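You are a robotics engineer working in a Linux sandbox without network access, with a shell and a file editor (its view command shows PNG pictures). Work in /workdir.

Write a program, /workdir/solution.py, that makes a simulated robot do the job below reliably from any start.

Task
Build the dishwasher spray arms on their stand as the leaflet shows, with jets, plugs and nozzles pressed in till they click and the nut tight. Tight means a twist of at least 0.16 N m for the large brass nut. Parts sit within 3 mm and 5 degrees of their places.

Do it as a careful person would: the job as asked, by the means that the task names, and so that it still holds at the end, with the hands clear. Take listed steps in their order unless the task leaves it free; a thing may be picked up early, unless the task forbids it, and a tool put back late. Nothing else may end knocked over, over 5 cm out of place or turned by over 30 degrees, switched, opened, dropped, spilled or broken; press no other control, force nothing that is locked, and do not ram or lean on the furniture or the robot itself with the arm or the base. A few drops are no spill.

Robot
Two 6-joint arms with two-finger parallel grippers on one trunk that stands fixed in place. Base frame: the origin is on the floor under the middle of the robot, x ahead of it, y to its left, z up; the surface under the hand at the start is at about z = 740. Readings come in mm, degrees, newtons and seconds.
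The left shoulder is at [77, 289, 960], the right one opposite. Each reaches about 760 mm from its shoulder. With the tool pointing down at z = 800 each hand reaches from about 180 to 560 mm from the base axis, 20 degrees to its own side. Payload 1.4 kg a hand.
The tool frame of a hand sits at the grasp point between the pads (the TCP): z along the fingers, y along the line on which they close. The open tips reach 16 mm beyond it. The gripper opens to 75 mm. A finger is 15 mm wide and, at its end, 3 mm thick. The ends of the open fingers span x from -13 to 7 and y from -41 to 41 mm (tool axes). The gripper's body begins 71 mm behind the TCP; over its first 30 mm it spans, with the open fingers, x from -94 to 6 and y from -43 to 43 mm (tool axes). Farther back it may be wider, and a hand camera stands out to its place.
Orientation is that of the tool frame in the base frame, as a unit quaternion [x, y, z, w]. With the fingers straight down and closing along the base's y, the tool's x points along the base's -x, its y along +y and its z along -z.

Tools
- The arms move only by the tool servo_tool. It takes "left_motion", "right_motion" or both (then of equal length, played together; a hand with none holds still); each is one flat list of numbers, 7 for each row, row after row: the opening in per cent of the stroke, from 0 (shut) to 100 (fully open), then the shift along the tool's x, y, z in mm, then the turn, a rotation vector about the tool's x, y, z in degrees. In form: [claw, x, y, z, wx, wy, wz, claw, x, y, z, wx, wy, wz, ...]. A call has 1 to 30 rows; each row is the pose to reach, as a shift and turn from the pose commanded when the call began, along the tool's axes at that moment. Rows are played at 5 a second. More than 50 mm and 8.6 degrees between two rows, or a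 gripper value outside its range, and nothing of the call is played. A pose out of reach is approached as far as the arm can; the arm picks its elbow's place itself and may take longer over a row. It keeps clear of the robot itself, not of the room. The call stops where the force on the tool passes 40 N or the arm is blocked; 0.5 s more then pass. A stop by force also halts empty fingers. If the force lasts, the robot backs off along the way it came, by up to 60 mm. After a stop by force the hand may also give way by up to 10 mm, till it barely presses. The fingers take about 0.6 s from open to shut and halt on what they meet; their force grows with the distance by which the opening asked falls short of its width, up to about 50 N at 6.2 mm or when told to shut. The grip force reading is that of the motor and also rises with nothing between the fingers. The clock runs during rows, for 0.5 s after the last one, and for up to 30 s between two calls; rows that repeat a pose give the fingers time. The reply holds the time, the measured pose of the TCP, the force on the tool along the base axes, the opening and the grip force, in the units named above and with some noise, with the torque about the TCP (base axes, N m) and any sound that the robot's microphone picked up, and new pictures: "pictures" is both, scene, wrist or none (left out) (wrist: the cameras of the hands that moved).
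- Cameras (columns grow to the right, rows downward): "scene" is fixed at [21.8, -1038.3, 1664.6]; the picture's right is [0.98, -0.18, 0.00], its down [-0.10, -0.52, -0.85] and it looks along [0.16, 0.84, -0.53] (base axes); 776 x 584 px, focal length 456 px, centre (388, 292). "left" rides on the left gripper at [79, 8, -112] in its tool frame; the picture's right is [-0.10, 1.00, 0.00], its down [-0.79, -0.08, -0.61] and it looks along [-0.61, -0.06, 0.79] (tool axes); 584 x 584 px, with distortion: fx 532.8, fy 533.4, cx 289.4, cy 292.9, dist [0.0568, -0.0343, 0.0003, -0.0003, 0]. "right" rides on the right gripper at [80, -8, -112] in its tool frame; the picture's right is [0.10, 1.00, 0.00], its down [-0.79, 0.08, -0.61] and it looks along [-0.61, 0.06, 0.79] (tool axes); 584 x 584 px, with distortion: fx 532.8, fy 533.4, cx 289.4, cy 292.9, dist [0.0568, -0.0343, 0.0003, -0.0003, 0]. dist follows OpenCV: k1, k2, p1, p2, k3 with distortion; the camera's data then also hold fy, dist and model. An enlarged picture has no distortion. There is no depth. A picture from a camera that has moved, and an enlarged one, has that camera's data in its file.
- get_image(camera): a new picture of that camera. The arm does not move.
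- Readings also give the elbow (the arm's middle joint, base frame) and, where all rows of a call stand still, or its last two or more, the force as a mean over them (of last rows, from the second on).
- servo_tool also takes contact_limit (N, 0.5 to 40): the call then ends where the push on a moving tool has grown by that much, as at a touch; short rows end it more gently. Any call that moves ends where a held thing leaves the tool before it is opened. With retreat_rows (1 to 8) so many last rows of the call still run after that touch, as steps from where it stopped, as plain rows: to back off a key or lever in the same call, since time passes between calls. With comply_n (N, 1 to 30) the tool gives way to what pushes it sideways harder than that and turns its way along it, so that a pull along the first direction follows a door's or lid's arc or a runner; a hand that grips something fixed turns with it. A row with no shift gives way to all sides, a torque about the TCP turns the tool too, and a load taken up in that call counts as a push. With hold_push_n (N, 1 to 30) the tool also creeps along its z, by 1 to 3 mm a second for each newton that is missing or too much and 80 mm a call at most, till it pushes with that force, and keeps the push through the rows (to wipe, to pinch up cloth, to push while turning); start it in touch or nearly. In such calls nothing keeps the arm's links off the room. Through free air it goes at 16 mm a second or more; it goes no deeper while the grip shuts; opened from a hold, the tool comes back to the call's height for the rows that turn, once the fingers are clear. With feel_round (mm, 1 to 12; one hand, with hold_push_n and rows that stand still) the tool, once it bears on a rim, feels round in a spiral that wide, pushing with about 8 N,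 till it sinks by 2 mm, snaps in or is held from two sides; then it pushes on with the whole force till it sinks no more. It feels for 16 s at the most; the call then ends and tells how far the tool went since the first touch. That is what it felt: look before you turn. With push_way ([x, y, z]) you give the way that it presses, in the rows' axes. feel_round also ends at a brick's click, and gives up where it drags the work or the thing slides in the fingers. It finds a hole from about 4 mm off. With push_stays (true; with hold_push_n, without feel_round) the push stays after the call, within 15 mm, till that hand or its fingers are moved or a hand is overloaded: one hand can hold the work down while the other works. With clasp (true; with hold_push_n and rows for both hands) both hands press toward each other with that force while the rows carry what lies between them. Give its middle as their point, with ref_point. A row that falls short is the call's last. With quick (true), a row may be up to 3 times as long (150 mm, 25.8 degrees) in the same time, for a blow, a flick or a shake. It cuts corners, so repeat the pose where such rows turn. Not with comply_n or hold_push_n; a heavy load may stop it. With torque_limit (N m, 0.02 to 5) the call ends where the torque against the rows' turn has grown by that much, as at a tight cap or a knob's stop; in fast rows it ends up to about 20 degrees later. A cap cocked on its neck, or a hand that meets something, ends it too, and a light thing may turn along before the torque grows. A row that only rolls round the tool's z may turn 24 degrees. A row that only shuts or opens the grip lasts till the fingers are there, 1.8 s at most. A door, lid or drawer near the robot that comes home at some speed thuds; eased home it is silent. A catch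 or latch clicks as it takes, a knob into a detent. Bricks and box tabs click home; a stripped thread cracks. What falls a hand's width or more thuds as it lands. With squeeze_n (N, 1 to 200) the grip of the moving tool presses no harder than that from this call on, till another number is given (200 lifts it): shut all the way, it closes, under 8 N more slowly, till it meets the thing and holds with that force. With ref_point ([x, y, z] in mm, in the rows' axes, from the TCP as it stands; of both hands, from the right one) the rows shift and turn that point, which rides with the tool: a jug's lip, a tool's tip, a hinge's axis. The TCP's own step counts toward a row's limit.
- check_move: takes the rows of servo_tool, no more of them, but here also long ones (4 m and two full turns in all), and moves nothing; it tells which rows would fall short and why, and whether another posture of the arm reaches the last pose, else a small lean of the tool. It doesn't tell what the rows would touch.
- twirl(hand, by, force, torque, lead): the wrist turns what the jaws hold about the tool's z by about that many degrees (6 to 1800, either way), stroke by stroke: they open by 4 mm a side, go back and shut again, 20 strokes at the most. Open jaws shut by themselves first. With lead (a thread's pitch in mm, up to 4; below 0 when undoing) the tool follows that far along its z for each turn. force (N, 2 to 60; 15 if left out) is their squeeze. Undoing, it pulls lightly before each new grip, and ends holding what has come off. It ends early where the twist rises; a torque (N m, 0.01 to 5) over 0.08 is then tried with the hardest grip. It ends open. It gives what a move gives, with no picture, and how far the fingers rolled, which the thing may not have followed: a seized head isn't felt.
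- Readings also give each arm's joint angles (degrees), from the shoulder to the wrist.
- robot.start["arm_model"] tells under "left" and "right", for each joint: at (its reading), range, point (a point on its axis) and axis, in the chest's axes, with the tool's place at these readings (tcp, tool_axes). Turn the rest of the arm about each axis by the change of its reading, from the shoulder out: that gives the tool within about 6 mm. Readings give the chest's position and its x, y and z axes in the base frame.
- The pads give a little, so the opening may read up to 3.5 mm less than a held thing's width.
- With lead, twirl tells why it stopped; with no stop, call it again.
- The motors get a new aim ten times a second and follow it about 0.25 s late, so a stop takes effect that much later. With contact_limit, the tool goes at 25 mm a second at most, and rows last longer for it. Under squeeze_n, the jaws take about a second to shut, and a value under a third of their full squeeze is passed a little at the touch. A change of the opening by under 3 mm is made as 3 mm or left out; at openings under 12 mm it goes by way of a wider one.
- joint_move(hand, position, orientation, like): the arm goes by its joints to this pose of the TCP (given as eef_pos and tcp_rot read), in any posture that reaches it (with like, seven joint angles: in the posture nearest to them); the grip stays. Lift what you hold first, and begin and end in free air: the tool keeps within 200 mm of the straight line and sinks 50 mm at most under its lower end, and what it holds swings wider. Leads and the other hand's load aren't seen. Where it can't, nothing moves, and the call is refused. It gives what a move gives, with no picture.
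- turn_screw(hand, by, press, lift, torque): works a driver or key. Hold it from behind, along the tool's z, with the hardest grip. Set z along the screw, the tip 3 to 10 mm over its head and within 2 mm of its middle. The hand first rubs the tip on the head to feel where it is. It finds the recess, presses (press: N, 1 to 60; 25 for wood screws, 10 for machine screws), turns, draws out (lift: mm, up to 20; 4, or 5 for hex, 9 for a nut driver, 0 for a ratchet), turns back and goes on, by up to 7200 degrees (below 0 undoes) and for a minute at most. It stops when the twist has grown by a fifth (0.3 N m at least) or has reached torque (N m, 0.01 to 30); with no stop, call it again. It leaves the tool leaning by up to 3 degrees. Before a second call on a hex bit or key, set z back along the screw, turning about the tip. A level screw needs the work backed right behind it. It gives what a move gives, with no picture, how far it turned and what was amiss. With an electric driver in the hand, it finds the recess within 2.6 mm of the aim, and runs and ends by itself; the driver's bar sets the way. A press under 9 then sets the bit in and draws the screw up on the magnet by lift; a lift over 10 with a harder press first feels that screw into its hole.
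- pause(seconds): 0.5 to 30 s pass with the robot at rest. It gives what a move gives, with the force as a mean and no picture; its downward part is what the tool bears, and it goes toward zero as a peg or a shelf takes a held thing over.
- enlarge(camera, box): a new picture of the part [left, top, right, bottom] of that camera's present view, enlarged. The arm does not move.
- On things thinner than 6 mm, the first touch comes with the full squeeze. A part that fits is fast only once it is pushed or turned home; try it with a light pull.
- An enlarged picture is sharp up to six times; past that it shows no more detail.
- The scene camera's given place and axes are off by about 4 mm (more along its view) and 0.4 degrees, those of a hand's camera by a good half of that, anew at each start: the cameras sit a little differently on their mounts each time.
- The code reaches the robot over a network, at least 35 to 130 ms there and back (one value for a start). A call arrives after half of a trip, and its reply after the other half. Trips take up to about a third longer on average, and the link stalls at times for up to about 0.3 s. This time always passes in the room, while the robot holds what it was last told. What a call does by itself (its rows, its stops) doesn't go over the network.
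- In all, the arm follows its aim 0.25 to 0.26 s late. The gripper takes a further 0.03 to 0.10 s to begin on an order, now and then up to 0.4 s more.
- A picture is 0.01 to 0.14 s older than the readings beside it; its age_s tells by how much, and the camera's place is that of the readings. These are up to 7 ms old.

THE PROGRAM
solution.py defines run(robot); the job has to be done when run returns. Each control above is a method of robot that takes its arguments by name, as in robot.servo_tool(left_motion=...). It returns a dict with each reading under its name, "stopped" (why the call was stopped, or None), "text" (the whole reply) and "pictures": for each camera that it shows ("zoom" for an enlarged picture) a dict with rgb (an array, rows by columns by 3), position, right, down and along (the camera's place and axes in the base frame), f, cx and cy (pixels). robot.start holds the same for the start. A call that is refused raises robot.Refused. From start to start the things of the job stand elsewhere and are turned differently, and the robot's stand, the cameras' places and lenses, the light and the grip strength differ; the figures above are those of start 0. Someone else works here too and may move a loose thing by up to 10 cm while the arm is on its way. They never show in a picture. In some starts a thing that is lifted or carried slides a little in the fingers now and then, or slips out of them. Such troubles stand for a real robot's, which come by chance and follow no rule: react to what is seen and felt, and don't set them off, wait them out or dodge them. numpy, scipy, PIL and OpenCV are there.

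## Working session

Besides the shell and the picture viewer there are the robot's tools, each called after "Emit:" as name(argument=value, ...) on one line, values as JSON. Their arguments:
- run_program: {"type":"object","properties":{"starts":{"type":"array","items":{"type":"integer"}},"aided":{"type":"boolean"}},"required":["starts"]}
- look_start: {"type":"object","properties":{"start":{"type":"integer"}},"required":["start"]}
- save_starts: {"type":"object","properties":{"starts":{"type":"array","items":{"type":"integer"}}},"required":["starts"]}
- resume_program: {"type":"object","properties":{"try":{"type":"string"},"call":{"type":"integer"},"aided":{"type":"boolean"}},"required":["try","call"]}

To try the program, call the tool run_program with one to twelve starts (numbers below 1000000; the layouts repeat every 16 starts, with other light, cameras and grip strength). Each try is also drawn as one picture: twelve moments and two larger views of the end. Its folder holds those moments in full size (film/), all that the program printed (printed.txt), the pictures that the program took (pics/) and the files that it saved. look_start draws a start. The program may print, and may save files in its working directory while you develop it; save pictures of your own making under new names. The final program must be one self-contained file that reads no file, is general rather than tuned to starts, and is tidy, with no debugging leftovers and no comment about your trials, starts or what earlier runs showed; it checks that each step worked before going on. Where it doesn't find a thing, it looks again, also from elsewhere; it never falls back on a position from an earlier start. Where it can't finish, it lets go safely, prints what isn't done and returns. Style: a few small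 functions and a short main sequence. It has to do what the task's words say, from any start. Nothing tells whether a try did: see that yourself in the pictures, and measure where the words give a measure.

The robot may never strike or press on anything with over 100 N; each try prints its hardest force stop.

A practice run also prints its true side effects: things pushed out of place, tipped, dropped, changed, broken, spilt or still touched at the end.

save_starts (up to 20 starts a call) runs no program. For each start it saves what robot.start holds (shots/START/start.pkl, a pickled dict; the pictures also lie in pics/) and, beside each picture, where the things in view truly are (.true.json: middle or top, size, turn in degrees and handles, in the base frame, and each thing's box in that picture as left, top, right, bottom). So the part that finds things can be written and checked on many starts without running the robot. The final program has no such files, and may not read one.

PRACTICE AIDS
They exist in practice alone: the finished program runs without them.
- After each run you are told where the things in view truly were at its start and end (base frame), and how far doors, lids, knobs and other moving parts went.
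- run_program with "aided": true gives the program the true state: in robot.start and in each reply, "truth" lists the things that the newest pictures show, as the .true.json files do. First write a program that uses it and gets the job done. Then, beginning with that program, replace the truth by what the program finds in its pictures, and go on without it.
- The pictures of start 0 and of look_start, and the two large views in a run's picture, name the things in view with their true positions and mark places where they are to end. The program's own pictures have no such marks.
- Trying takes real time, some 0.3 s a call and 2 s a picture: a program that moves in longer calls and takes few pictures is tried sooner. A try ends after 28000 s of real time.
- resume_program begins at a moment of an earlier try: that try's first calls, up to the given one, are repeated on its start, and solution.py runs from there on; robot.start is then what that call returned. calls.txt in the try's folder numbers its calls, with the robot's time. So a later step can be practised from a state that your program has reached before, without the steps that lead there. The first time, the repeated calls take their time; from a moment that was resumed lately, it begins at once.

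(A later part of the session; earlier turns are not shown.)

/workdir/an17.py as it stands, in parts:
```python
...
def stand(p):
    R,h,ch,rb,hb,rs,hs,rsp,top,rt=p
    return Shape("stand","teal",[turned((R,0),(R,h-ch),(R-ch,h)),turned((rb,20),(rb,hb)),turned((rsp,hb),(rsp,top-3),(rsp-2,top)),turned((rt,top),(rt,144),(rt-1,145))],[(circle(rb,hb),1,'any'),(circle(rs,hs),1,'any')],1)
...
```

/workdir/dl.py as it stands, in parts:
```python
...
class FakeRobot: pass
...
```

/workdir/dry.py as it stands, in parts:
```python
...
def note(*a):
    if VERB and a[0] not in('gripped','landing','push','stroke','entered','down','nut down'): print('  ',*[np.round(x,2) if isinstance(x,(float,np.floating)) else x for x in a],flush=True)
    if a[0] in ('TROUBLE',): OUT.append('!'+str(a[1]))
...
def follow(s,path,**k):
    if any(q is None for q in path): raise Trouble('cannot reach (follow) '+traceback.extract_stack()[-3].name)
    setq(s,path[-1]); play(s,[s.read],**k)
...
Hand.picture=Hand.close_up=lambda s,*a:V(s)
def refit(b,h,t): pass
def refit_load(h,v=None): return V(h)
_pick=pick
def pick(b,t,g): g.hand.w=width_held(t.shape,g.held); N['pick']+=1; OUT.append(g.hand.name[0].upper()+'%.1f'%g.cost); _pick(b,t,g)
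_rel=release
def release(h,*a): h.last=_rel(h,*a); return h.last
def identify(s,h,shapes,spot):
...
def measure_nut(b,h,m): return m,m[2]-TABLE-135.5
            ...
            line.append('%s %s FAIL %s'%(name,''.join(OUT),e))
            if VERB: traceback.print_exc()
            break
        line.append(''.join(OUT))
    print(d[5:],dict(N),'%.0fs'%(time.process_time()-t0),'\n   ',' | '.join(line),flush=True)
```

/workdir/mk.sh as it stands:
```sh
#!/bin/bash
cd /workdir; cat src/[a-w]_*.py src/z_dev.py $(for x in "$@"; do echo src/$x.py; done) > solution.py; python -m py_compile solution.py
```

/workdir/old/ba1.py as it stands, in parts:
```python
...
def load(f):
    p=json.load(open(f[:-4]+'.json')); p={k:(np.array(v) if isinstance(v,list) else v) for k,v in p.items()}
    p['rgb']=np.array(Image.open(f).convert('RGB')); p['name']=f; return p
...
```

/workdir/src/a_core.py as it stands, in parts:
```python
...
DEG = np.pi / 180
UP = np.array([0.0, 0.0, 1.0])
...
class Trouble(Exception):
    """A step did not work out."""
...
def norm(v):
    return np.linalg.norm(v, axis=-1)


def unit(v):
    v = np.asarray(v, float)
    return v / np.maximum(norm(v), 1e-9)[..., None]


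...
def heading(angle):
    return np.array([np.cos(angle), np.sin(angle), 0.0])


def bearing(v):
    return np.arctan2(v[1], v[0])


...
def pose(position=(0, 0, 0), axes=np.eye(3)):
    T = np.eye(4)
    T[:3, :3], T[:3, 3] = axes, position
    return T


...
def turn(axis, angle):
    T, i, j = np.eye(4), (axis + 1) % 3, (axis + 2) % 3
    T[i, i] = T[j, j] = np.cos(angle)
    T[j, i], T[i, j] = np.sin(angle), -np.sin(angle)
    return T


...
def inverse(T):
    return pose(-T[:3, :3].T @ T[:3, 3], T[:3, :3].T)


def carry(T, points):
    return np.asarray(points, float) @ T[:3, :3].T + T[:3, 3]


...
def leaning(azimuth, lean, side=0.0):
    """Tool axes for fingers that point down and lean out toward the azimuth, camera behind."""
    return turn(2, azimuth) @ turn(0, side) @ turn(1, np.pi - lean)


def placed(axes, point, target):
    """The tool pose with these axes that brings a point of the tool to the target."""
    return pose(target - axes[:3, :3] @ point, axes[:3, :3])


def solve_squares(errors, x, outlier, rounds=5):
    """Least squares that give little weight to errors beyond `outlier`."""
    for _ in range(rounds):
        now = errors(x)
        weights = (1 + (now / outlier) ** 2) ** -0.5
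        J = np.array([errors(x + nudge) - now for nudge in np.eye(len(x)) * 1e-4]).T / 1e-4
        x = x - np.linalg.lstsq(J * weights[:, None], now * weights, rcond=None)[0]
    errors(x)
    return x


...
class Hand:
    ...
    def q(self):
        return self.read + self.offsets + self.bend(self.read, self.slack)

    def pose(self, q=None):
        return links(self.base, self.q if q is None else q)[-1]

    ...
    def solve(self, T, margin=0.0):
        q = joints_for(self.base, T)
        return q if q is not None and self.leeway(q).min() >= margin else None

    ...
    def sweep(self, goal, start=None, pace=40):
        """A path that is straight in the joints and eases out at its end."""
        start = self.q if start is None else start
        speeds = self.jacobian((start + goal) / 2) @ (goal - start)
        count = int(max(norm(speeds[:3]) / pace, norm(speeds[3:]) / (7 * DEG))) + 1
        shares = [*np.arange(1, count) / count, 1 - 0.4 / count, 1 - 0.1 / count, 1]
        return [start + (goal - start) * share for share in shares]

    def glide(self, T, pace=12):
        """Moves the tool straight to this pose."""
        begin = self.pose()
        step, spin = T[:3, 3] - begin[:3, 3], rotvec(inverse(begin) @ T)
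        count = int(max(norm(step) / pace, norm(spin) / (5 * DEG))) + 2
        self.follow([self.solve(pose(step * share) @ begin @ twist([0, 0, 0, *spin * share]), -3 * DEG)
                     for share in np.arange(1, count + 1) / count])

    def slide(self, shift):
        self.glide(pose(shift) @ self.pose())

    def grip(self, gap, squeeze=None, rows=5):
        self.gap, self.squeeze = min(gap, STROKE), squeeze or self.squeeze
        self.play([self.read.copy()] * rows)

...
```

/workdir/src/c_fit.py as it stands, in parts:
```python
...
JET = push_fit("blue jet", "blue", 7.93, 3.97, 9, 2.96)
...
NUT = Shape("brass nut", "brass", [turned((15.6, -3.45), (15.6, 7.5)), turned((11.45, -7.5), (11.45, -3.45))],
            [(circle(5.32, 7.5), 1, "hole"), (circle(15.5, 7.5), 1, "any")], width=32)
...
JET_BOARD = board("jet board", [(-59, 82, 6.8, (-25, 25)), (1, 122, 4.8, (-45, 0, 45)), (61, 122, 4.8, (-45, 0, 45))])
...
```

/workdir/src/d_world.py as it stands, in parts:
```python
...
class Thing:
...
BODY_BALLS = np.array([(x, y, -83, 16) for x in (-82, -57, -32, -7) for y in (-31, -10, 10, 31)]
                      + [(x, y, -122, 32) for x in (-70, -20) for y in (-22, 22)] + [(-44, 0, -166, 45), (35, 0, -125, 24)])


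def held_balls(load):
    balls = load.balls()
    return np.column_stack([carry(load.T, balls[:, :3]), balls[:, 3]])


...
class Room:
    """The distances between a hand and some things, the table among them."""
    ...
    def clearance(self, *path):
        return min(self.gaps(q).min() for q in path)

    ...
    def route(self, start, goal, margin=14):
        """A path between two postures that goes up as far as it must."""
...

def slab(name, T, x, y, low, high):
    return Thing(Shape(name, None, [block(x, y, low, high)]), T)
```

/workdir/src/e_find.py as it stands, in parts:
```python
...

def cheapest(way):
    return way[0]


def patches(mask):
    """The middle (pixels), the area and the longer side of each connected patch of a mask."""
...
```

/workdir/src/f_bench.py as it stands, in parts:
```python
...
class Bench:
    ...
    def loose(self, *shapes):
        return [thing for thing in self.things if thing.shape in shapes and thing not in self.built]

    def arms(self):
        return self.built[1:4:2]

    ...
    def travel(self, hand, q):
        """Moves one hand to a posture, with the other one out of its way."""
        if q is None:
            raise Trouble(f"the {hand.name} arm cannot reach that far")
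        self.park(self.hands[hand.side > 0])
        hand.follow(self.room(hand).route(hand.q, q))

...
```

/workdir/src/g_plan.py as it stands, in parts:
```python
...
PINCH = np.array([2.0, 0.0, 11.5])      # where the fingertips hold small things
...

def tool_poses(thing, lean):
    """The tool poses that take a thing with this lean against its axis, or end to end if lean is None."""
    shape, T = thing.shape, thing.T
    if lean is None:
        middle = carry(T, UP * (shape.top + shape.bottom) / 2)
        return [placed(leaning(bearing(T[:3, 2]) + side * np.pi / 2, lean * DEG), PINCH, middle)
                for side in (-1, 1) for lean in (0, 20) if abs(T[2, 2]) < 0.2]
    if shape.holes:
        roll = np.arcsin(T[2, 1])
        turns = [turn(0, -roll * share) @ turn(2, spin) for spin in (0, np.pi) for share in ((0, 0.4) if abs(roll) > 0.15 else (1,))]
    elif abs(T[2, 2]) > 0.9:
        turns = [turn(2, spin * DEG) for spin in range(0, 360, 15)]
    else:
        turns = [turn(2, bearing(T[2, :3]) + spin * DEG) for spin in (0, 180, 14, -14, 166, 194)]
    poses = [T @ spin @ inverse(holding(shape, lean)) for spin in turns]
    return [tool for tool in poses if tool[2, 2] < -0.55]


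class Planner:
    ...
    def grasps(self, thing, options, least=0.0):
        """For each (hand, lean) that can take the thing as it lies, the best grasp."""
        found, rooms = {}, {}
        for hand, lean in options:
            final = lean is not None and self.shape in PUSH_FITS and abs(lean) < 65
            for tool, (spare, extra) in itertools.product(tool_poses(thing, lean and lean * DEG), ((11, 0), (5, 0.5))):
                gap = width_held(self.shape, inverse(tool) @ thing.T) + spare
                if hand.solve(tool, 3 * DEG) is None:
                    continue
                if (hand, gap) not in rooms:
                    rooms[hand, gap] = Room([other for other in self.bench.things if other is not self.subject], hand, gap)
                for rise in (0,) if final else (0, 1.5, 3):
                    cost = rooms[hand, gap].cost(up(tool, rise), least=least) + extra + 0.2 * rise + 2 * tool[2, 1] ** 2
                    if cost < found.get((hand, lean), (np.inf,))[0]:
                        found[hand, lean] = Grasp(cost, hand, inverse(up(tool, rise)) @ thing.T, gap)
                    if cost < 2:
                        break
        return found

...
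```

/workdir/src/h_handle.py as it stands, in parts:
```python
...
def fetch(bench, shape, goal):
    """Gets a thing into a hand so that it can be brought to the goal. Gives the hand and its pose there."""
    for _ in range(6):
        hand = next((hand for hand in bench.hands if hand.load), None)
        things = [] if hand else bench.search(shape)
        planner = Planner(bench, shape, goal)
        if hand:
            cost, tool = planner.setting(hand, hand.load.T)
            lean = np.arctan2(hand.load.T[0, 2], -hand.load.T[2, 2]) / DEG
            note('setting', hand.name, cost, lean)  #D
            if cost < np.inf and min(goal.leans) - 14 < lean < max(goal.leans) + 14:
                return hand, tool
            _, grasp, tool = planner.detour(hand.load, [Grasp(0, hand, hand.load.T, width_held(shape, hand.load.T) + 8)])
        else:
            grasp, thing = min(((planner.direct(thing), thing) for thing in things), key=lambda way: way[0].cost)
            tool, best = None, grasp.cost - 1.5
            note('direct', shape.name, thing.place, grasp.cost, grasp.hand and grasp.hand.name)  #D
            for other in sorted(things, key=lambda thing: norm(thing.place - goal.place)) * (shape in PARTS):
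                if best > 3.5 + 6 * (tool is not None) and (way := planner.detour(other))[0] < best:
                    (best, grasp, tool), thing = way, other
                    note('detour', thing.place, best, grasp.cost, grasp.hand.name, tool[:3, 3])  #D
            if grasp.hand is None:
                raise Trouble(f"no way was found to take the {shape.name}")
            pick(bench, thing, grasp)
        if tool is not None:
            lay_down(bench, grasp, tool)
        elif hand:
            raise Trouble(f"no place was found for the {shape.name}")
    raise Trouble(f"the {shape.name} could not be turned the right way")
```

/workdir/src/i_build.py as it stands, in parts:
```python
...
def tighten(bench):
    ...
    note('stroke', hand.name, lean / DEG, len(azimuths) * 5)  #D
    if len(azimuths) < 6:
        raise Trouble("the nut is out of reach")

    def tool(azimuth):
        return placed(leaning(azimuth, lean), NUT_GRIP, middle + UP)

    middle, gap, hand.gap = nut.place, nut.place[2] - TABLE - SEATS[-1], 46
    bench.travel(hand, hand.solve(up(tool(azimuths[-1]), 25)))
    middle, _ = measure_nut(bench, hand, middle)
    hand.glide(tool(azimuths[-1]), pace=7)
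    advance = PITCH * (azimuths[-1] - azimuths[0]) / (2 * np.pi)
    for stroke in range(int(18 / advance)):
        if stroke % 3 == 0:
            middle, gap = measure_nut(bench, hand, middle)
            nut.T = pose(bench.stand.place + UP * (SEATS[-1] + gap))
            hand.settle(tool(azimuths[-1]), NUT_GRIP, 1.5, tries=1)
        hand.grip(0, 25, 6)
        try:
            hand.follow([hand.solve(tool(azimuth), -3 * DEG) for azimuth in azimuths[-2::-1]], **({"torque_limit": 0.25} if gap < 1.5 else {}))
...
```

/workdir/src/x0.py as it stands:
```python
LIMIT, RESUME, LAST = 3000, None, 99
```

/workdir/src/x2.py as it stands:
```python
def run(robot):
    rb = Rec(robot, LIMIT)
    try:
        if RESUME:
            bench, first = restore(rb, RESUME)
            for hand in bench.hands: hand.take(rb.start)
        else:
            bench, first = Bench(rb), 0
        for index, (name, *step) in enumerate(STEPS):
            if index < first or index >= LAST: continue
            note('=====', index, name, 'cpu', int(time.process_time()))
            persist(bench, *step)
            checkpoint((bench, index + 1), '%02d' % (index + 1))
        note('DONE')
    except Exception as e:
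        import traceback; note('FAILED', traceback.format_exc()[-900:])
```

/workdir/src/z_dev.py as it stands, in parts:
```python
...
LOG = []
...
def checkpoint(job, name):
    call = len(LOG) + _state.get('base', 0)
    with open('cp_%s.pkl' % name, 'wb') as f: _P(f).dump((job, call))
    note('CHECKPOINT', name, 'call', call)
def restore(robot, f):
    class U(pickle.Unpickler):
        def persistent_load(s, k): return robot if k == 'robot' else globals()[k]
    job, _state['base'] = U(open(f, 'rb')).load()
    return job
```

```bash
cd /workdir; sed -i 's/lean = np.arctan2(hand.load.T\[0, 2\], -hand.load.T\[2, 2\]) \/ DEG/lean = np.arctan2(*-hand.load.T[[0, 2], 2]) \/ DEG/' src/h_handle.py; timeout 500 python dry.py '035_start3[2]' v 2>&1 | tail -90
```

```text
   direct blue jet [372.    68.03 753.33] 1.53 left
   setting left 1.22 -46.0
jet 6
   holes [2.18] 165 [0.99]
   swing 145.0 310.0
   swing -105.0 310.0
   swing -50.0 310.0
   holes [0.99]
   direct blue jet [403.   305.03 755.52] inf None
   detour [403.   305.03 755.52] 1.66 0.22 left [376.44  67.24 766.17]
   direct blue jet [371.97  68.03 753.33] 1.31 left
   setting left 0.99 -46.0
plug 1
   holes [0.32 7.  ]
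   direct red plug [434.94 154.11 762.67] 0.33 left
   setting left 0.29 -34.0
plug 2
   holes [7] -165 [0.34]
   swing -50.0 -215.0
   swing -160.0 -215.0
   swing 145.0 -215.0
   holes [0.34]
   direct red plug [337.39 200.23 752.45] 1.1 left
   setting left 0.33 -46.0
the spacer
   direct orange spacer [ 407. -417.  763.] 0.04 right
   setting right 0.01 35.0
   seated [0. 0. 0.] [0. 0. 1.] 1
the rinse arm
   direct green rinse arm [324.22 -58.11 761.9 ] 0.1 right
   setting right 0.03 35.0
   seated [0. 0. 0.] [0. 0. 1.] 1
nozzle 1
   holes [0.26 0.85 0.25 7.  ]
   direct yellow nozzle [ 355.89 -442.14  746.99] 1.21 right
   setting right 0.25 -46.0
nozzle 2
   holes [0.26 0.85 7.  ]
   direct yellow nozzle [ 556.71 -263.35  754.71] inf None
   detour [ 556.71 -263.35  754.71] 1.46 0.48 right [351.94  68.67 765.22]
   direct yellow nozzle [347.98  68.01 752.34] 0.76 right
   setting right 0.26 -46.0
nozzle 3
   holes [0.85 7.  ]
   direct yellow nozzle [ 335.37 -342.66  746.95] inf None
   detour [ 465.4  -308.3   754.73] 1.88 0.31 right [363.95  68.66 765.24]
   direct yellow nozzle [359.98  68.   752.34] 1.35 right
   setting right 0.85 -46.0
nozzle 4
   holes [7] 135 [0.28]
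   swing 30.0 165.0
   swing 140.0 165.0
   swing 165.0 165.0
   holes [0.28]
   direct yellow nozzle [ 335.37 -342.66  746.95] inf None
   detour [ 335.37 -342.66  746.95] 0.94 0.06 right [355.05  69.8  768.4 ]
   direct yellow nozzle [359.99  67.98 752.34] 0.8 right
   setting right 0.28 -46.0
lining up the arms
   swing 165.0 145.0
   swing 145.0 145.0
the upper ring
   direct white ring [ 594.18 -493.53  745.27] 1.11 right
   setting right 0.03 34.99
   seated [0. 0. 0.] [0. 0. 1.] 1
the nut
   direct brass nut [ 469.9  -258.13  755.44] 0.27 right
   setting right 0.0 35.0
tightening the nut
Traceback (most recent call last):
  File "/workdir/dry.py", line 60, in <module>
    try: step[0](b,*step[1:])
         ~~~~~~~^^^^^^^^^^^^^
  File "/workdir/src/i_build.py", line 346, in tighten
    return hand.slide(unit(UP - hand.pose()[:3, 2]) * 45)
           ~~~~~~~~~~^^^^^^^^^^^^^^^^^^^^^^^^^^^^^^^^^^^^
  File "/workdir/src/a_core.py", line 286, in slide
    self.glide(pose(shift) @ self.pose())
    ~~~~~~~~~~^^^^^^^^^^^^^^^^^^^^^^^^^^^
  File "/workdir/src/a_core.py", line 282, in glide
    self.follow([self.solve(pose(step * share) @ begin @ twist([0, 0, 0, *spin * share]), -3 * DEG)
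    ~~~~~~~~~~~^^^^^^^^^^^^^^^^^^^^^^^^^^^^^^^^^^^^^^^^^^^^^^^^^^^^^^^^^^^^^^^^^^^^^^^^^^^^^^^^^^^^
  File "/workdir/dry.py", line 20, in follow
    if any(q is None for q in path): raise Trouble('cannot reach (follow) '+traceback.extract_stack()[-3].name)
                                     ^^^^^^^^^^^^^^^^^^^^^^^^^^^^^^^^^^^^^^^^^^^^^^^^^^^^^^^^^^^^^^^^^^^^^^^^^^
Trouble: cannot reach (follow) slide
035_start32 {'pick': 23, 'calls': 413, 'swing': 10, 'stage': 5} 28s 
    R1.6 | R0.0 | ~L0.6 | L1.2 | ~~L0.9 | L3.5 | L1.2>L1.5 | ~~L0.2>L1.3 | L0.3 | ~~L1.1 | R0.0 | R0.1 | R1.2 | R0.5>R0.8 | R0.3>R1.3 | ~~R0.1>R0.8 | ~ | R1.1 | R0.3 | tightening the nut  FAIL cannot reach (follow) slide
```

```bash
cd /workdir; (timeout 550 python dry.py '035_start3[3-5]' > o1.txt 2>&1 &) ; timeout 550 python dry.py '035_start3[6-9]' > o2.txt 2>&1; sleep 5; cat o1.txt o2.txt
```

```text
035_start33 {'pick': 10, 'calls': 135, 'stage': 3, 'swing': 2} 12s 
    L1.5 | L0.5 | L0.9 | L1.8 | L0.9>L1.1 | ~~L1.6>L0.8 | L0.3>L0.7 | jet 6  FAIL no way was found to take the blue jet
035_start34 {'pick': 23, 'calls': 332, 'swing': 8, 'stage': 6} 25s 
    L1.6 | L0.4 | L0.6 | L1.2 | L2.0 | ~~L0.3>L0.5 | L0.3>L0.7 | L0.1>L1.1 | L0.3 | ~~L1.0 | R0.7 | L1.8 | ~R0.9 | R1.6>R1.3 | ~~R0.8>R1.1 | R1.1>R1.5 | ~ | R1.6 | the nut  FAIL none brass nut
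035_start35 {'pick': 3, 'calls': 28} 2s 
    L1.5 | L0.1 | jet 1 L1.0 FAIL the left arm finds no clear way
035_start36 {'pick': 22, 'calls': 321, 'swing': 8, 'stage': 4} 32s 
    R1.1 | R0.1 | ~L0.6 | L0.7 | L2.3 | ~~L0.4>L0.7 | L1.6>L0.9 | L0.2>L0.9 | L0.3 | ~~L0.3 | R0.1 | R0.2 | R0.8 | R1.1 | ~~R1.0 | R0.3>L0.8 | ~ | R1.0 | R0.4 | tightening the nut  FAIL the right arm cannot reach that far
035_start37 {'pick': 24, 'calls': 347, 'stage': 6, 'swing': 7} 28s 
    L1.1 | L0.1 | L0.8 | L1.8 | L1.2>L0.7 | ~~L0.2>L0.6 | L0.2>R0.6 | L0.2>R0.7 | L1.4 | ~~L0.8>L0.4 | R0.0 | L0.2 | R1.4 | ~R1.1 | R1.7 | ~R1.1>R0.7 | ~ | R0.9 | R0.3 | tightening the nut  FAIL the right arm cannot reach that far
035_start38 {'pick': 23, 'calls': 389, 'stage': 5, 'swing': 3} 23s 
    L1.7 | L0.1 | L0.8 | L1.2 | L1.5 | L2.2>L0.7 | L0.3>L0.8 | L0.2>L0.8 | L0.4 | L0.8 | L0.0 | L0.3 | R1.2 | R1.6 | ~~R0.5>R0.9 | R0.3>R1.1 | ~ | L1.4 | L0.3 |  | 
035_start39 {'pick': 27, 'calls': 457, 'swing': 8, 'stage': 9} 36s 
    R1.5 | R0.0 | ~L3.3 | L0.1>L0.7 | L0.1>L0.7 | ~~R1.3>L0.6 | L0.4>L0.7 | L0.3>L0.8 | L0.3 | ~~L0.8>L0.4 | R0.2 | R0.1 | R0.9 | R0.3>R0.8 | R0.5>R1.2 | ~~R0.3>R0.7 | ~ | R1.1 | R0.1 |  | 
```

```bash
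cd /workdir; timeout 200 python dry.py '035_start35' v 2>&1 | tail -22; timeout 200 python dry.py '035_start33' v 2>&1 | tail -32 | head -20; python - <<'E'
exec(open('dl.py').read())
for s in (33,34):
    b=restore(FakeRobot(),'runs/035_start%d/cp_surveyed.pkl'%s)
    for t in b.loose(JET,NUT,JET_BOARD): print(s,t.shape.name,t.place,t.T[:3,2],t.T[:3,0])
    print([ (t['name'],t['centre'],t['tilt']) for t in pickle.load(open('runs/035_start%d/things.pkl'%s,'rb')) if 'nut' in t['name'] or 'jet' in t['name']])
E
```

```text
    try: step[0](b,*step[1:])
         ~~~~~~~^^^^^^^^^^^^^
  File "/workdir/src/i_build.py", line 240, in press_in
    hand, tool = fetch(bench, shape, hole_goal(shape, arm.T, hole))
                 ~~~~~^^^^^^^^^^^^^^^^^^^^^^^^^^^^^^^^^^^^^^^^^^^^^
  File "/workdir/src/h_handle.py", line 115, in fetch
    pick(bench, thing, grasp)
    ~~~~^^^^^^^^^^^^^^^^^^^^^
  File "/workdir/dry.py", line 29, in pick
    def pick(b,t,g): g.hand.w=width_held(t.shape,g.held); N['pick']+=1; OUT.append(g.hand.name[0].upper()+'%.1f'%g.cost); _pick(b,t,g)
                                                                                                                          ~~~~~^^^^^^^
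  File "/workdir/src/h_handle.py", line 47, in pick
    bench.travel(hand, hand.solve(up(thing.T @ inverse(grasp.held), 45)))
    ~~~~~~~~~~~~^^^^^^^^^^^^^^^^^^^^^^^^^^^^^^^^^^^^^^^^^^^^^^^^^^^^^^^^^
  File "/workdir/src/f_bench.py", line 49, in travel
    hand.follow(self.room(hand).route(hand.q, q))
                ~~~~~~~~~~~~~~~~~~~~~^^^^^^^^^^^
  File "/workdir/src/d_world.py", line 109, in route
    raise Trouble(f"the {hand.name} arm finds no clear way")
Trouble: the left arm finds no clear way
035_start35 {'pick': 3, 'calls': 28} 2s 
    L1.5 | L0.1 | jet 1 L1.0 FAIL the left arm finds no clear way
   setting left 0.68 -46.0
jet 4
   holes [7 7 7] -150 [0.56 0.36 0.3 ]
   swing 130.0 -20.0
   swing 20.0 -20.0
   swing -20.0 -20.0
   holes [0.56 0.36 0.3 ]
   direct blue jet [643.98 168.52 747.92] inf None
   detour [413.95 291.64 747.98] 2.55 1.56 left [479.66 342.07 771.28]
   direct blue jet [479.96 343.97 755.7 ] 0.79 left
   setting left 0.3 -46.0
jet 5
   holes [0.56 0.37]
   direct blue jet [643.98 168.52 747.92] inf None
   detour [562.21 355.35 755.76] 1.24 0.32 left [433.53  15.77 768.12]
   direct blue jet [431.98  20.04 755.18] 0.74 left
   setting left 0.37 -46.0
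jet 6
   holes [0.71]
   direct blue jet [643.98 168.52 747.92] inf None
33 blue jet [643.98 168.52 747.92] [-0.72 -0.7  -0.  ] [ 0.08 -0.08 -0.99]
33 brass nut [ 565.95 -448.58  747.62] [0.01 0.   1.  ] [ 1.    0.02 -0.01]
33 blue jet [416.81 236.51 747.95] [-0.    1.   -0.01] [-0.11 -0.01 -0.99]
33 blue jet [413.95 291.64 747.98] [ 0.86  0.51 -0.01] [ 0.07 -0.14 -0.99]
33 blue jet [562.21 355.35 755.76] [ 0.77  0.63 -0.02] [-0.16  0.16 -0.97]
33 blue jet [610.41 375.52 755.74] [-0.39  0.92  0.01] [ 0.17  0.08 -0.98]
33 blue jet [450.82 353.43 755.75] [-0.55 -0.83  0.01] [-0.02  0.01 -1.  ]
33 jet board [519.88 279.89 739.77] [0.01 0.   1.  ] [ 0. -1.  0.]
[('blue wash jet', [648.0, 173.0, 748.0], 90), ('blue wash jet', [409.0, 291.0, 748.0], 90), ('blue wash jet', [452.0, 356.0, 756.0], 90), ('blue wash jet', [416.0, 231.0, 748.0], 90), ('large brass nut', [565.0, -448.0, 747.0], 0), ('wash jet board', [520.0, 280.0, 750.0], 0), ('blue wash jet', [558.0, 352.0, 756.0], 90), ('blue wash jet', [612.0, 371.0, 756.0], 90)]
34 blue jet [618.57 324.6  747.95] [-0.27 -0.96 -0.01] [ 0.12 -0.03 -0.99]
34 blue jet [454.27 242.2  756.14] [-0.71 -0.7   0.  ] [ 0.12 -0.13 -0.98]
34 blue jet [381.48 310.91 748.06] [ 0.82 -0.58  0.03] [-0.13 -0.23 -0.97]
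34 blue jet [441.87 394.01 756.13] [-0.15  0.99  0.  ] [-0.02  0.   -1.  ]
34 blue jet [541.97 421.5  756.14] [-0.31 -0.95  0.  ] [ 0.15 -0.05 -0.99]
34 blue jet [520.   375.85 756.12] [ 0.01 -1.   -0.01] [-0.07  0.01 -1.  ]
34 jet board [500.78 321.53 740.18] [0.02 0.   1.  ] [ 0.15 -0.99 -0.  ]
[('blue wash jet', [520.0, 380.0, 756.0], 90), ('blue wash jet', [545.0, 425.0, 756.0], 90), ('blue wash jet', [457.0, 245.0, 756.0], 90), ('blue wash jet', [379.0, 316.0, 748.0], 90), ('blue wash jet', [445.0, 389.0, 756.0], 90), ('blue wash jet', [621.0, 329.0, 748.0], 90)]
```

```bash
cd /workdir; python - <<'E'
s=open('dry.py').read()
s=s.replace("            if VERB: traceback.print_exc()\n","            if VERB: traceback.print_exc()\n            checkpoint(b,'dry')\n")
s=s.replace("def pick(b,t,g):","def pick(b,t,g):\n    note('pick',t.place,g.hand.name,(t.T@inverse(g.held))[:3,2],[bearing(a.T[:3,0])/DEG for a in b.arms()]);")
s=s.replace("def refit(b,h,t): pass","def refit(b,h,t): pass\n_route=Room.route\ndef route(s,a,b,*k):\n    try: return _route(s,a,b,*k)\n    except Trouble: print('ROUTE',a/DEG,b/DEG,s.clearance(a),s.clearance(b)); raise\nRoom.route=route")
open('dry.py','w').write(s)
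E
timeout 200 python dry.py '035_start35' v 2>&1 | head -22
```

```text
the lower ring
   direct white ring [ 372.93 -109.4   745.72] 1.5 left
   pick [ 372.93 -109.4   745.72] left [ 0.55 -0.48 -0.68] []
   setting left 0.12 44.99
   seated [0. 0. 0.] [0. 0. 1.] 1
the wash arm
   direct steel wash arm [449.74 126.69 764.65] 0.11 left
   pick [449.74 126.69 764.65] left [-0.03 -0.58 -0.82] []
   setting left 0.08 35.0
   seated [0. 0. 0.] [0. 0. 1.] 1
jet 1
   holes [7.   0.36 7.   0.33 7.   0.32]
   direct blue jet [491.73 378.   755.13] 1.05 left
   pick [491.73 378.   755.13] left [ 0.49  0.48 -0.72] [np.float64(139.99824844313002)]
Traceback (most recent call last):
  File "/workdir/dry.py", line 66, in <module>
    try: step[0](b,*step[1:])
         ~~~~~~~^^^^^^^^^^^^^
  File "/workdir/src/i_build.py", line 240, in press_in
    hand, tool = fetch(bench, shape, hole_goal(shape, arm.T, hole))
                 ~~~~~^^^^^^^^^^^^^^^^^^^^^^^^^^^^^^^^^^^^^^^^^^^^^
  File "/workdir/src/h_handle.py", line 115, in fetch
```

```bash
cd /workdir; timeout 200 python dry.py '035_start35' 2>&1 | head -22; python - <<'E'
exec(open('dl.py').read())
b=restore(FakeRobot(),'cp_dry.pkl')
h=b.hands[0]; print(h.pose(), h.q/DEG)
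print(b.leaflet.T, b.stand.place)
for t in b.things:
    g=Room([b.table,t],h).clearance(h.q)
    if g<60: print(t.shape.name,g)
E
```

```text
ROUTE [-15.76  44.52 -12.68  25.63 -13.62  20.24] [  2.18  26.81  32.49  -4.37  27.75 -33.56] 6.504116314570215 34.079674093190555
035_start35 {'pick': 3, 'calls': 28} 1s 
    L1.5 | L0.1 | jet 1 L1.0 FAIL the left arm finds no clear way
[[ -0.63   0.64   0.44 578.54]
 [  0.53   0.77  -0.37 128.3 ]
 [ -0.57  -0.    -0.82 852.19]
 [  0.     0.     0.     1.  ]] [-15.76  44.52 -12.68  25.63 -13.62  20.24]
[[  0.51   0.02   0.86 777.75]
 [  0.01  -1.     0.02 164.91]
 [  0.86   0.    -0.51 854.12]
 [  0.     0.     0.     1.  ]] [591.61 117.38 739.91]
stand 6.504116314570215
white ring 45.778526969667396
steel wash arm 23.738332913310728
```

```bash
cd /workdir; python - <<'E'
import re
def sub(f,a,b,n=1):
    s=open(f).read(); assert s.count(a)>=1,(f,a); open(f,'w').write(s.replace(a,b) if n==0 else s.replace(a,b,n))
s=open('src/d_world.py').read()
i=s.index('    def route('); j=s.index('def slab(')
s=s[:i]+'''    def escape(self, q, margin):
        """A path on which the hand gets clear of what is near it."""
        path = [q]
        while len(path) < 12 and self.clearance(path[-1]) < margin:
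            steps = [(way[2], self.hand.solve(pose(way * 10) @ self.hand.pose(path[-1]), -2 * DEG)) for way in WAYS_OUT]
            steps = [(-min(self.clearance(q), margin + 4) - 2 * rise, q) for rise, q in steps if q is not None]
            if not steps:
                break
            path.append(min(steps, key=cheapest)[1])
        return path

    def route(self, start, goal, margin=14):
        """A path between two postures that goes up as far as it must."""
        hand, leaving, coming = self.hand, self.escape(start, margin + 3), self.escape(goal, margin + 3)[::-1]
        start, goal = leaving[-1], coming[0]
        margin = min(margin, self.clearance(start, goal) - 1.5)

        def clear(a, b):
            tools = [hand.pose(q) for q in (a, b)]
            count = int(max(norm(tools[0][:3, 3] - tools[1][:3, 3]) / 18, abs(a - b).max() / (5 * DEG))) + 1
            return all(self.clearance(q) > margin for q in np.linspace(a, b, count + 1)[1:])

        def raised(q):
            T, back = hand.pose(q), -heading(q[0])
            lifts = [hand.solve(pose(UP * up + back * out) @ T)
                     for up, out in ((30, 0), (60, 0), (50, 40), (100, 30), (100, 90), (150, 90), (60, 140), (190, 170))]
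            lifts += [q - np.eye(6)[1] * angle * DEG for angle in (10, 25)]
            return [q] + [lift for lift in lifts if lift is not None and clear(q, lift)]

        pairs = [(start, goal)] if clear(start, goal) else itertools.product(raised(start), raised(goal))
        for a, b in sorted(pairs, key=lambda pair: abs(np.diff([start, *pair, goal], axis=0)).max(1).sum()):
            if clear(a, b):
                rising = [] if a is start else hand.sweep(a, start, 25)[:-2]
                across = hand.sweep(goal, a) if b is goal else hand.sweep(b, a)[:-2] + hand.sweep(goal, b, 25)
                return leaving[1:] + rising + across + coming[1:]
        raise Trouble(f"the {hand.name} arm finds no clear way")


'''+s[j:]
s=s.replace('''

def held_balls(load):''','''WAYS_OUT = unit([way for way in itertools.product((-1, 0, 1), (-1, 0, 1), (0, 1)) if any(way)])


def held_balls(load):''').replace('''(35, 0, -125, 24)])
WAYS_OUT''','''(35, 0, -125, 24)])
WAYS_OUT''')
open('src/d_world.py','w').write(s)
sub('src/e_find.py','''def cheapest(way):
    return way[0]


''','')
sub('src/a_core.py','''def solve_squares(''','''def cheapest(way):
    return way[0]


def solve_squares(''')
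sub('src/a_core.py','''    def grip(self''','''    def withdraw(self):
        """Draws the fingers up and back, as far as the arm's reach allows."""
        back = -self.pose()[:3, 2]
        for distance, way in itertools.product((45, 25), unit([UP + back, UP, back, UP - heading(self.q[0])])):
            if self.solve(pose(way * distance) @ self.pose(), -2 * DEG) is not None:
                return self.slide(way * distance)

    def grip(self''')
sub('src/h_handle.py','hand.slide(unit(UP - hand.pose()[:3, 2]) * 45)','hand.withdraw()')
sub('src/i_build.py','return hand.slide(unit(UP - hand.pose()[:3, 2]) * 45)','return hand.withdraw()')
sub('src/i_build.py','''    bench.travel(hand, hand.solve(up(tool(azimuths[-1]), 25)))
    middle, _ = measure_nut(bench, hand, middle)
    hand.glide(tool(azimuths[-1]), pace=7)
''','''    halfway = len(azimuths) // 2
    bench.travel(hand, hand.solve(up(tool(azimuths[halfway]), 22)))
    middle, _ = measure_nut(bench, hand, middle)
    hand.glide(tool(azimuths[halfway]), pace=7)
    hand.follow([hand.solve(tool(azimuth), -3 * DEG) for azimuth in azimuths[halfway:]])
''')
# staging with skewed jaws as a last resort
sub('src/g_plan.py','''def tool_poses(thing, lean):''','''def tool_poses(thing, lean, wide):''')
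sub('src/g_plan.py','''    shape, T = thing.shape, thing.T
    if lean is None:
        middle = carry(T, UP * (shape.top + shape.bottom) / 2)
        return [placed(leaning(bearing(T[:3, 2]) + side * np.pi / 2, lean * DEG), PINCH, middle)
                for side in (-1, 1) for lean in (0, 20) if abs(T[2, 2]) < 0.2]
''','''    shape, T = thing.shape, thing.T
    if wide and abs(T[2, 2]) < 0.2:
        skewed = [Thing(shape, pose(thing.place) @ turn(2, skew * DEG) @ pose(axes=T[:3, :3])) for skew in (0, -20, 20)]
        return [tool for other in skewed for tool in tool_poses(other, lean, False)]
    if lean is None:
        middle = carry(T, UP * (shape.top + shape.bottom) / 2)
        return [placed(leaning(bearing(T[:3, 2]) + side * np.pi / 2, lean * DEG), PINCH, middle)
                for side in (-1, 1) for lean in (0, 20, 38) if abs(T[2, 2]) < 0.2]
''')
sub('src/g_plan.py','tool_poses(thing, lean and lean * DEG)','tool_poses(thing, lean and lean * DEG, least < 0)')
E
sed -n '/^BODY_BALLS/,/^def held/p' src/d_world.py; (timeout 550 python dry.py '035_start3[3-5]' > o1.txt 2>&1 &) ; timeout 550 python dry.py '035_start3[267]' > o2.txt 2>&1; sleep 3; cat o1.txt o2.txt
```

```text
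BODY_BALLS = np.array([(x, y, -83, 16) for x in (-82, -57, -32, -7) for y in (-31, -10, 10, 31)]
                      + [(x, y, -122, 32) for x in (-70, -20) for y in (-22, 22)] + [(-44, 0, -166, 45), (35, 0, -125, 24)])
WAYS_OUT = unit([way for way in itertools.product((-1, 0, 1), (-1, 0, 1), (0, 1)) if any(way)])


def held_balls(load):
035_start33 {'pick': 25, 'calls': 504, 'stage': 7, 'swing': 10} 25s 
    L1.5 | L0.5 | L0.9 | L1.8 | L0.7>L1.0 | ~~L0.9>L0.7 | L1.6>L0.9 | L0.3>L1.1 | L0.4 | ~~L1.0>L0.5 | R1.2 | L0.4 | ~R1.0 | ~~R1.2 | R0.8>L1.2 | ~~R0.3>L1.0 | ~ | R2.1 | R1.4 |  | 
035_start34 {'pick': 23, 'calls': 332, 'swing': 8, 'stage': 6} 23s 
    L1.6 | L0.4 | L0.6 | L1.2 | L2.0 | ~~L0.3>L0.5 | L0.3>L0.7 | L0.1>L1.1 | L0.3 | ~~L1.0 | R0.7 | L1.8 | ~R0.9 | R1.6>R1.3 | ~~R0.8>R1.1 | R1.1>R1.5 | ~ | R1.6 | the nut  FAIL none brass nut
035_start35 {'pick': 27, 'calls': 499, 'stage': 9, 'swing': 11} 35s 
    L1.5 | L0.1 | L1.0 | L1.4 | L0.2>L0.7 | ~~L0.2>L0.6 | L1.2>L0.7 | L0.4>L0.8 | L0.4 | ~~L1.5 | R0.0>L1.8 | L0.8 | ~R0.6>R1.4 | ~~L0.6>R1.4 | ~L1.4 | ~~R1.7>L0.9 | ~ | L1.2 | R0.9>L0.7 |  | 
035_start32 {'pick': 23, 'calls': 416, 'swing': 10, 'stage': 5} 37s 
    R1.6 | R0.0 | ~L0.6 | L1.2 | ~~L0.9 | L3.5 | L1.2>L1.5 | ~~L0.2>L1.3 | L0.3 | ~~L1.1 | R0.0 | R0.1 | R1.2 | R0.5>R0.8 | R0.3>R1.3 | ~~R0.1>R0.8 | ~ | R1.1 | R0.3 |  | 
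035_start36 {'pick': 22, 'calls': 425, 'swing': 8, 'stage': 4} 31s 
    R1.1 | R0.1 | ~L0.6 | L0.7 | L2.3 | ~~L0.4>L0.7 | L0.4>L0.8 | L0.2>L0.9 | L0.3 | ~~L0.3 | R0.1 | R0.2 | R0.8 | R1.1 | ~~R1.0 | R0.3>L0.8 | ~ | R1.0 | R0.4 |  | 
035_start37 {'pick': 24, 'calls': 442, 'stage': 6, 'swing': 7} 27s 
    L1.1 | L0.1 | L0.8 | L1.8 | L1.2>L0.7 | ~~L0.2>L0.6 | L0.2>R0.6 | L0.2>R0.7 | L1.4 | ~~L0.8>L0.4 | R0.0 | L0.2 | R1.4 | ~R1.1 | R1.7 | ~R1.1>R0.7 | ~ | R0.9 | R0.3 |  | 
```

```bash
cd /workdir; echo "LIMIT, RESUME, LAST = 1500, None, 6" > src/x0.py; sed -i 's/^    except Exception as e:/    except (Exception, KeyboardInterrupt) as e:/' src/x2.py; cat >> src/x2.py <<'E'
    signal.alarm(0)
    pickle.dump([(n, {a: b for a, b in k.items()}, {a: b for a, b in o.items() if a != 'text'}) for n, k, o in LOG], open('log.pkl', 'wb'))
E
./mk.sh x0 x2
```

```text
(no output)
```

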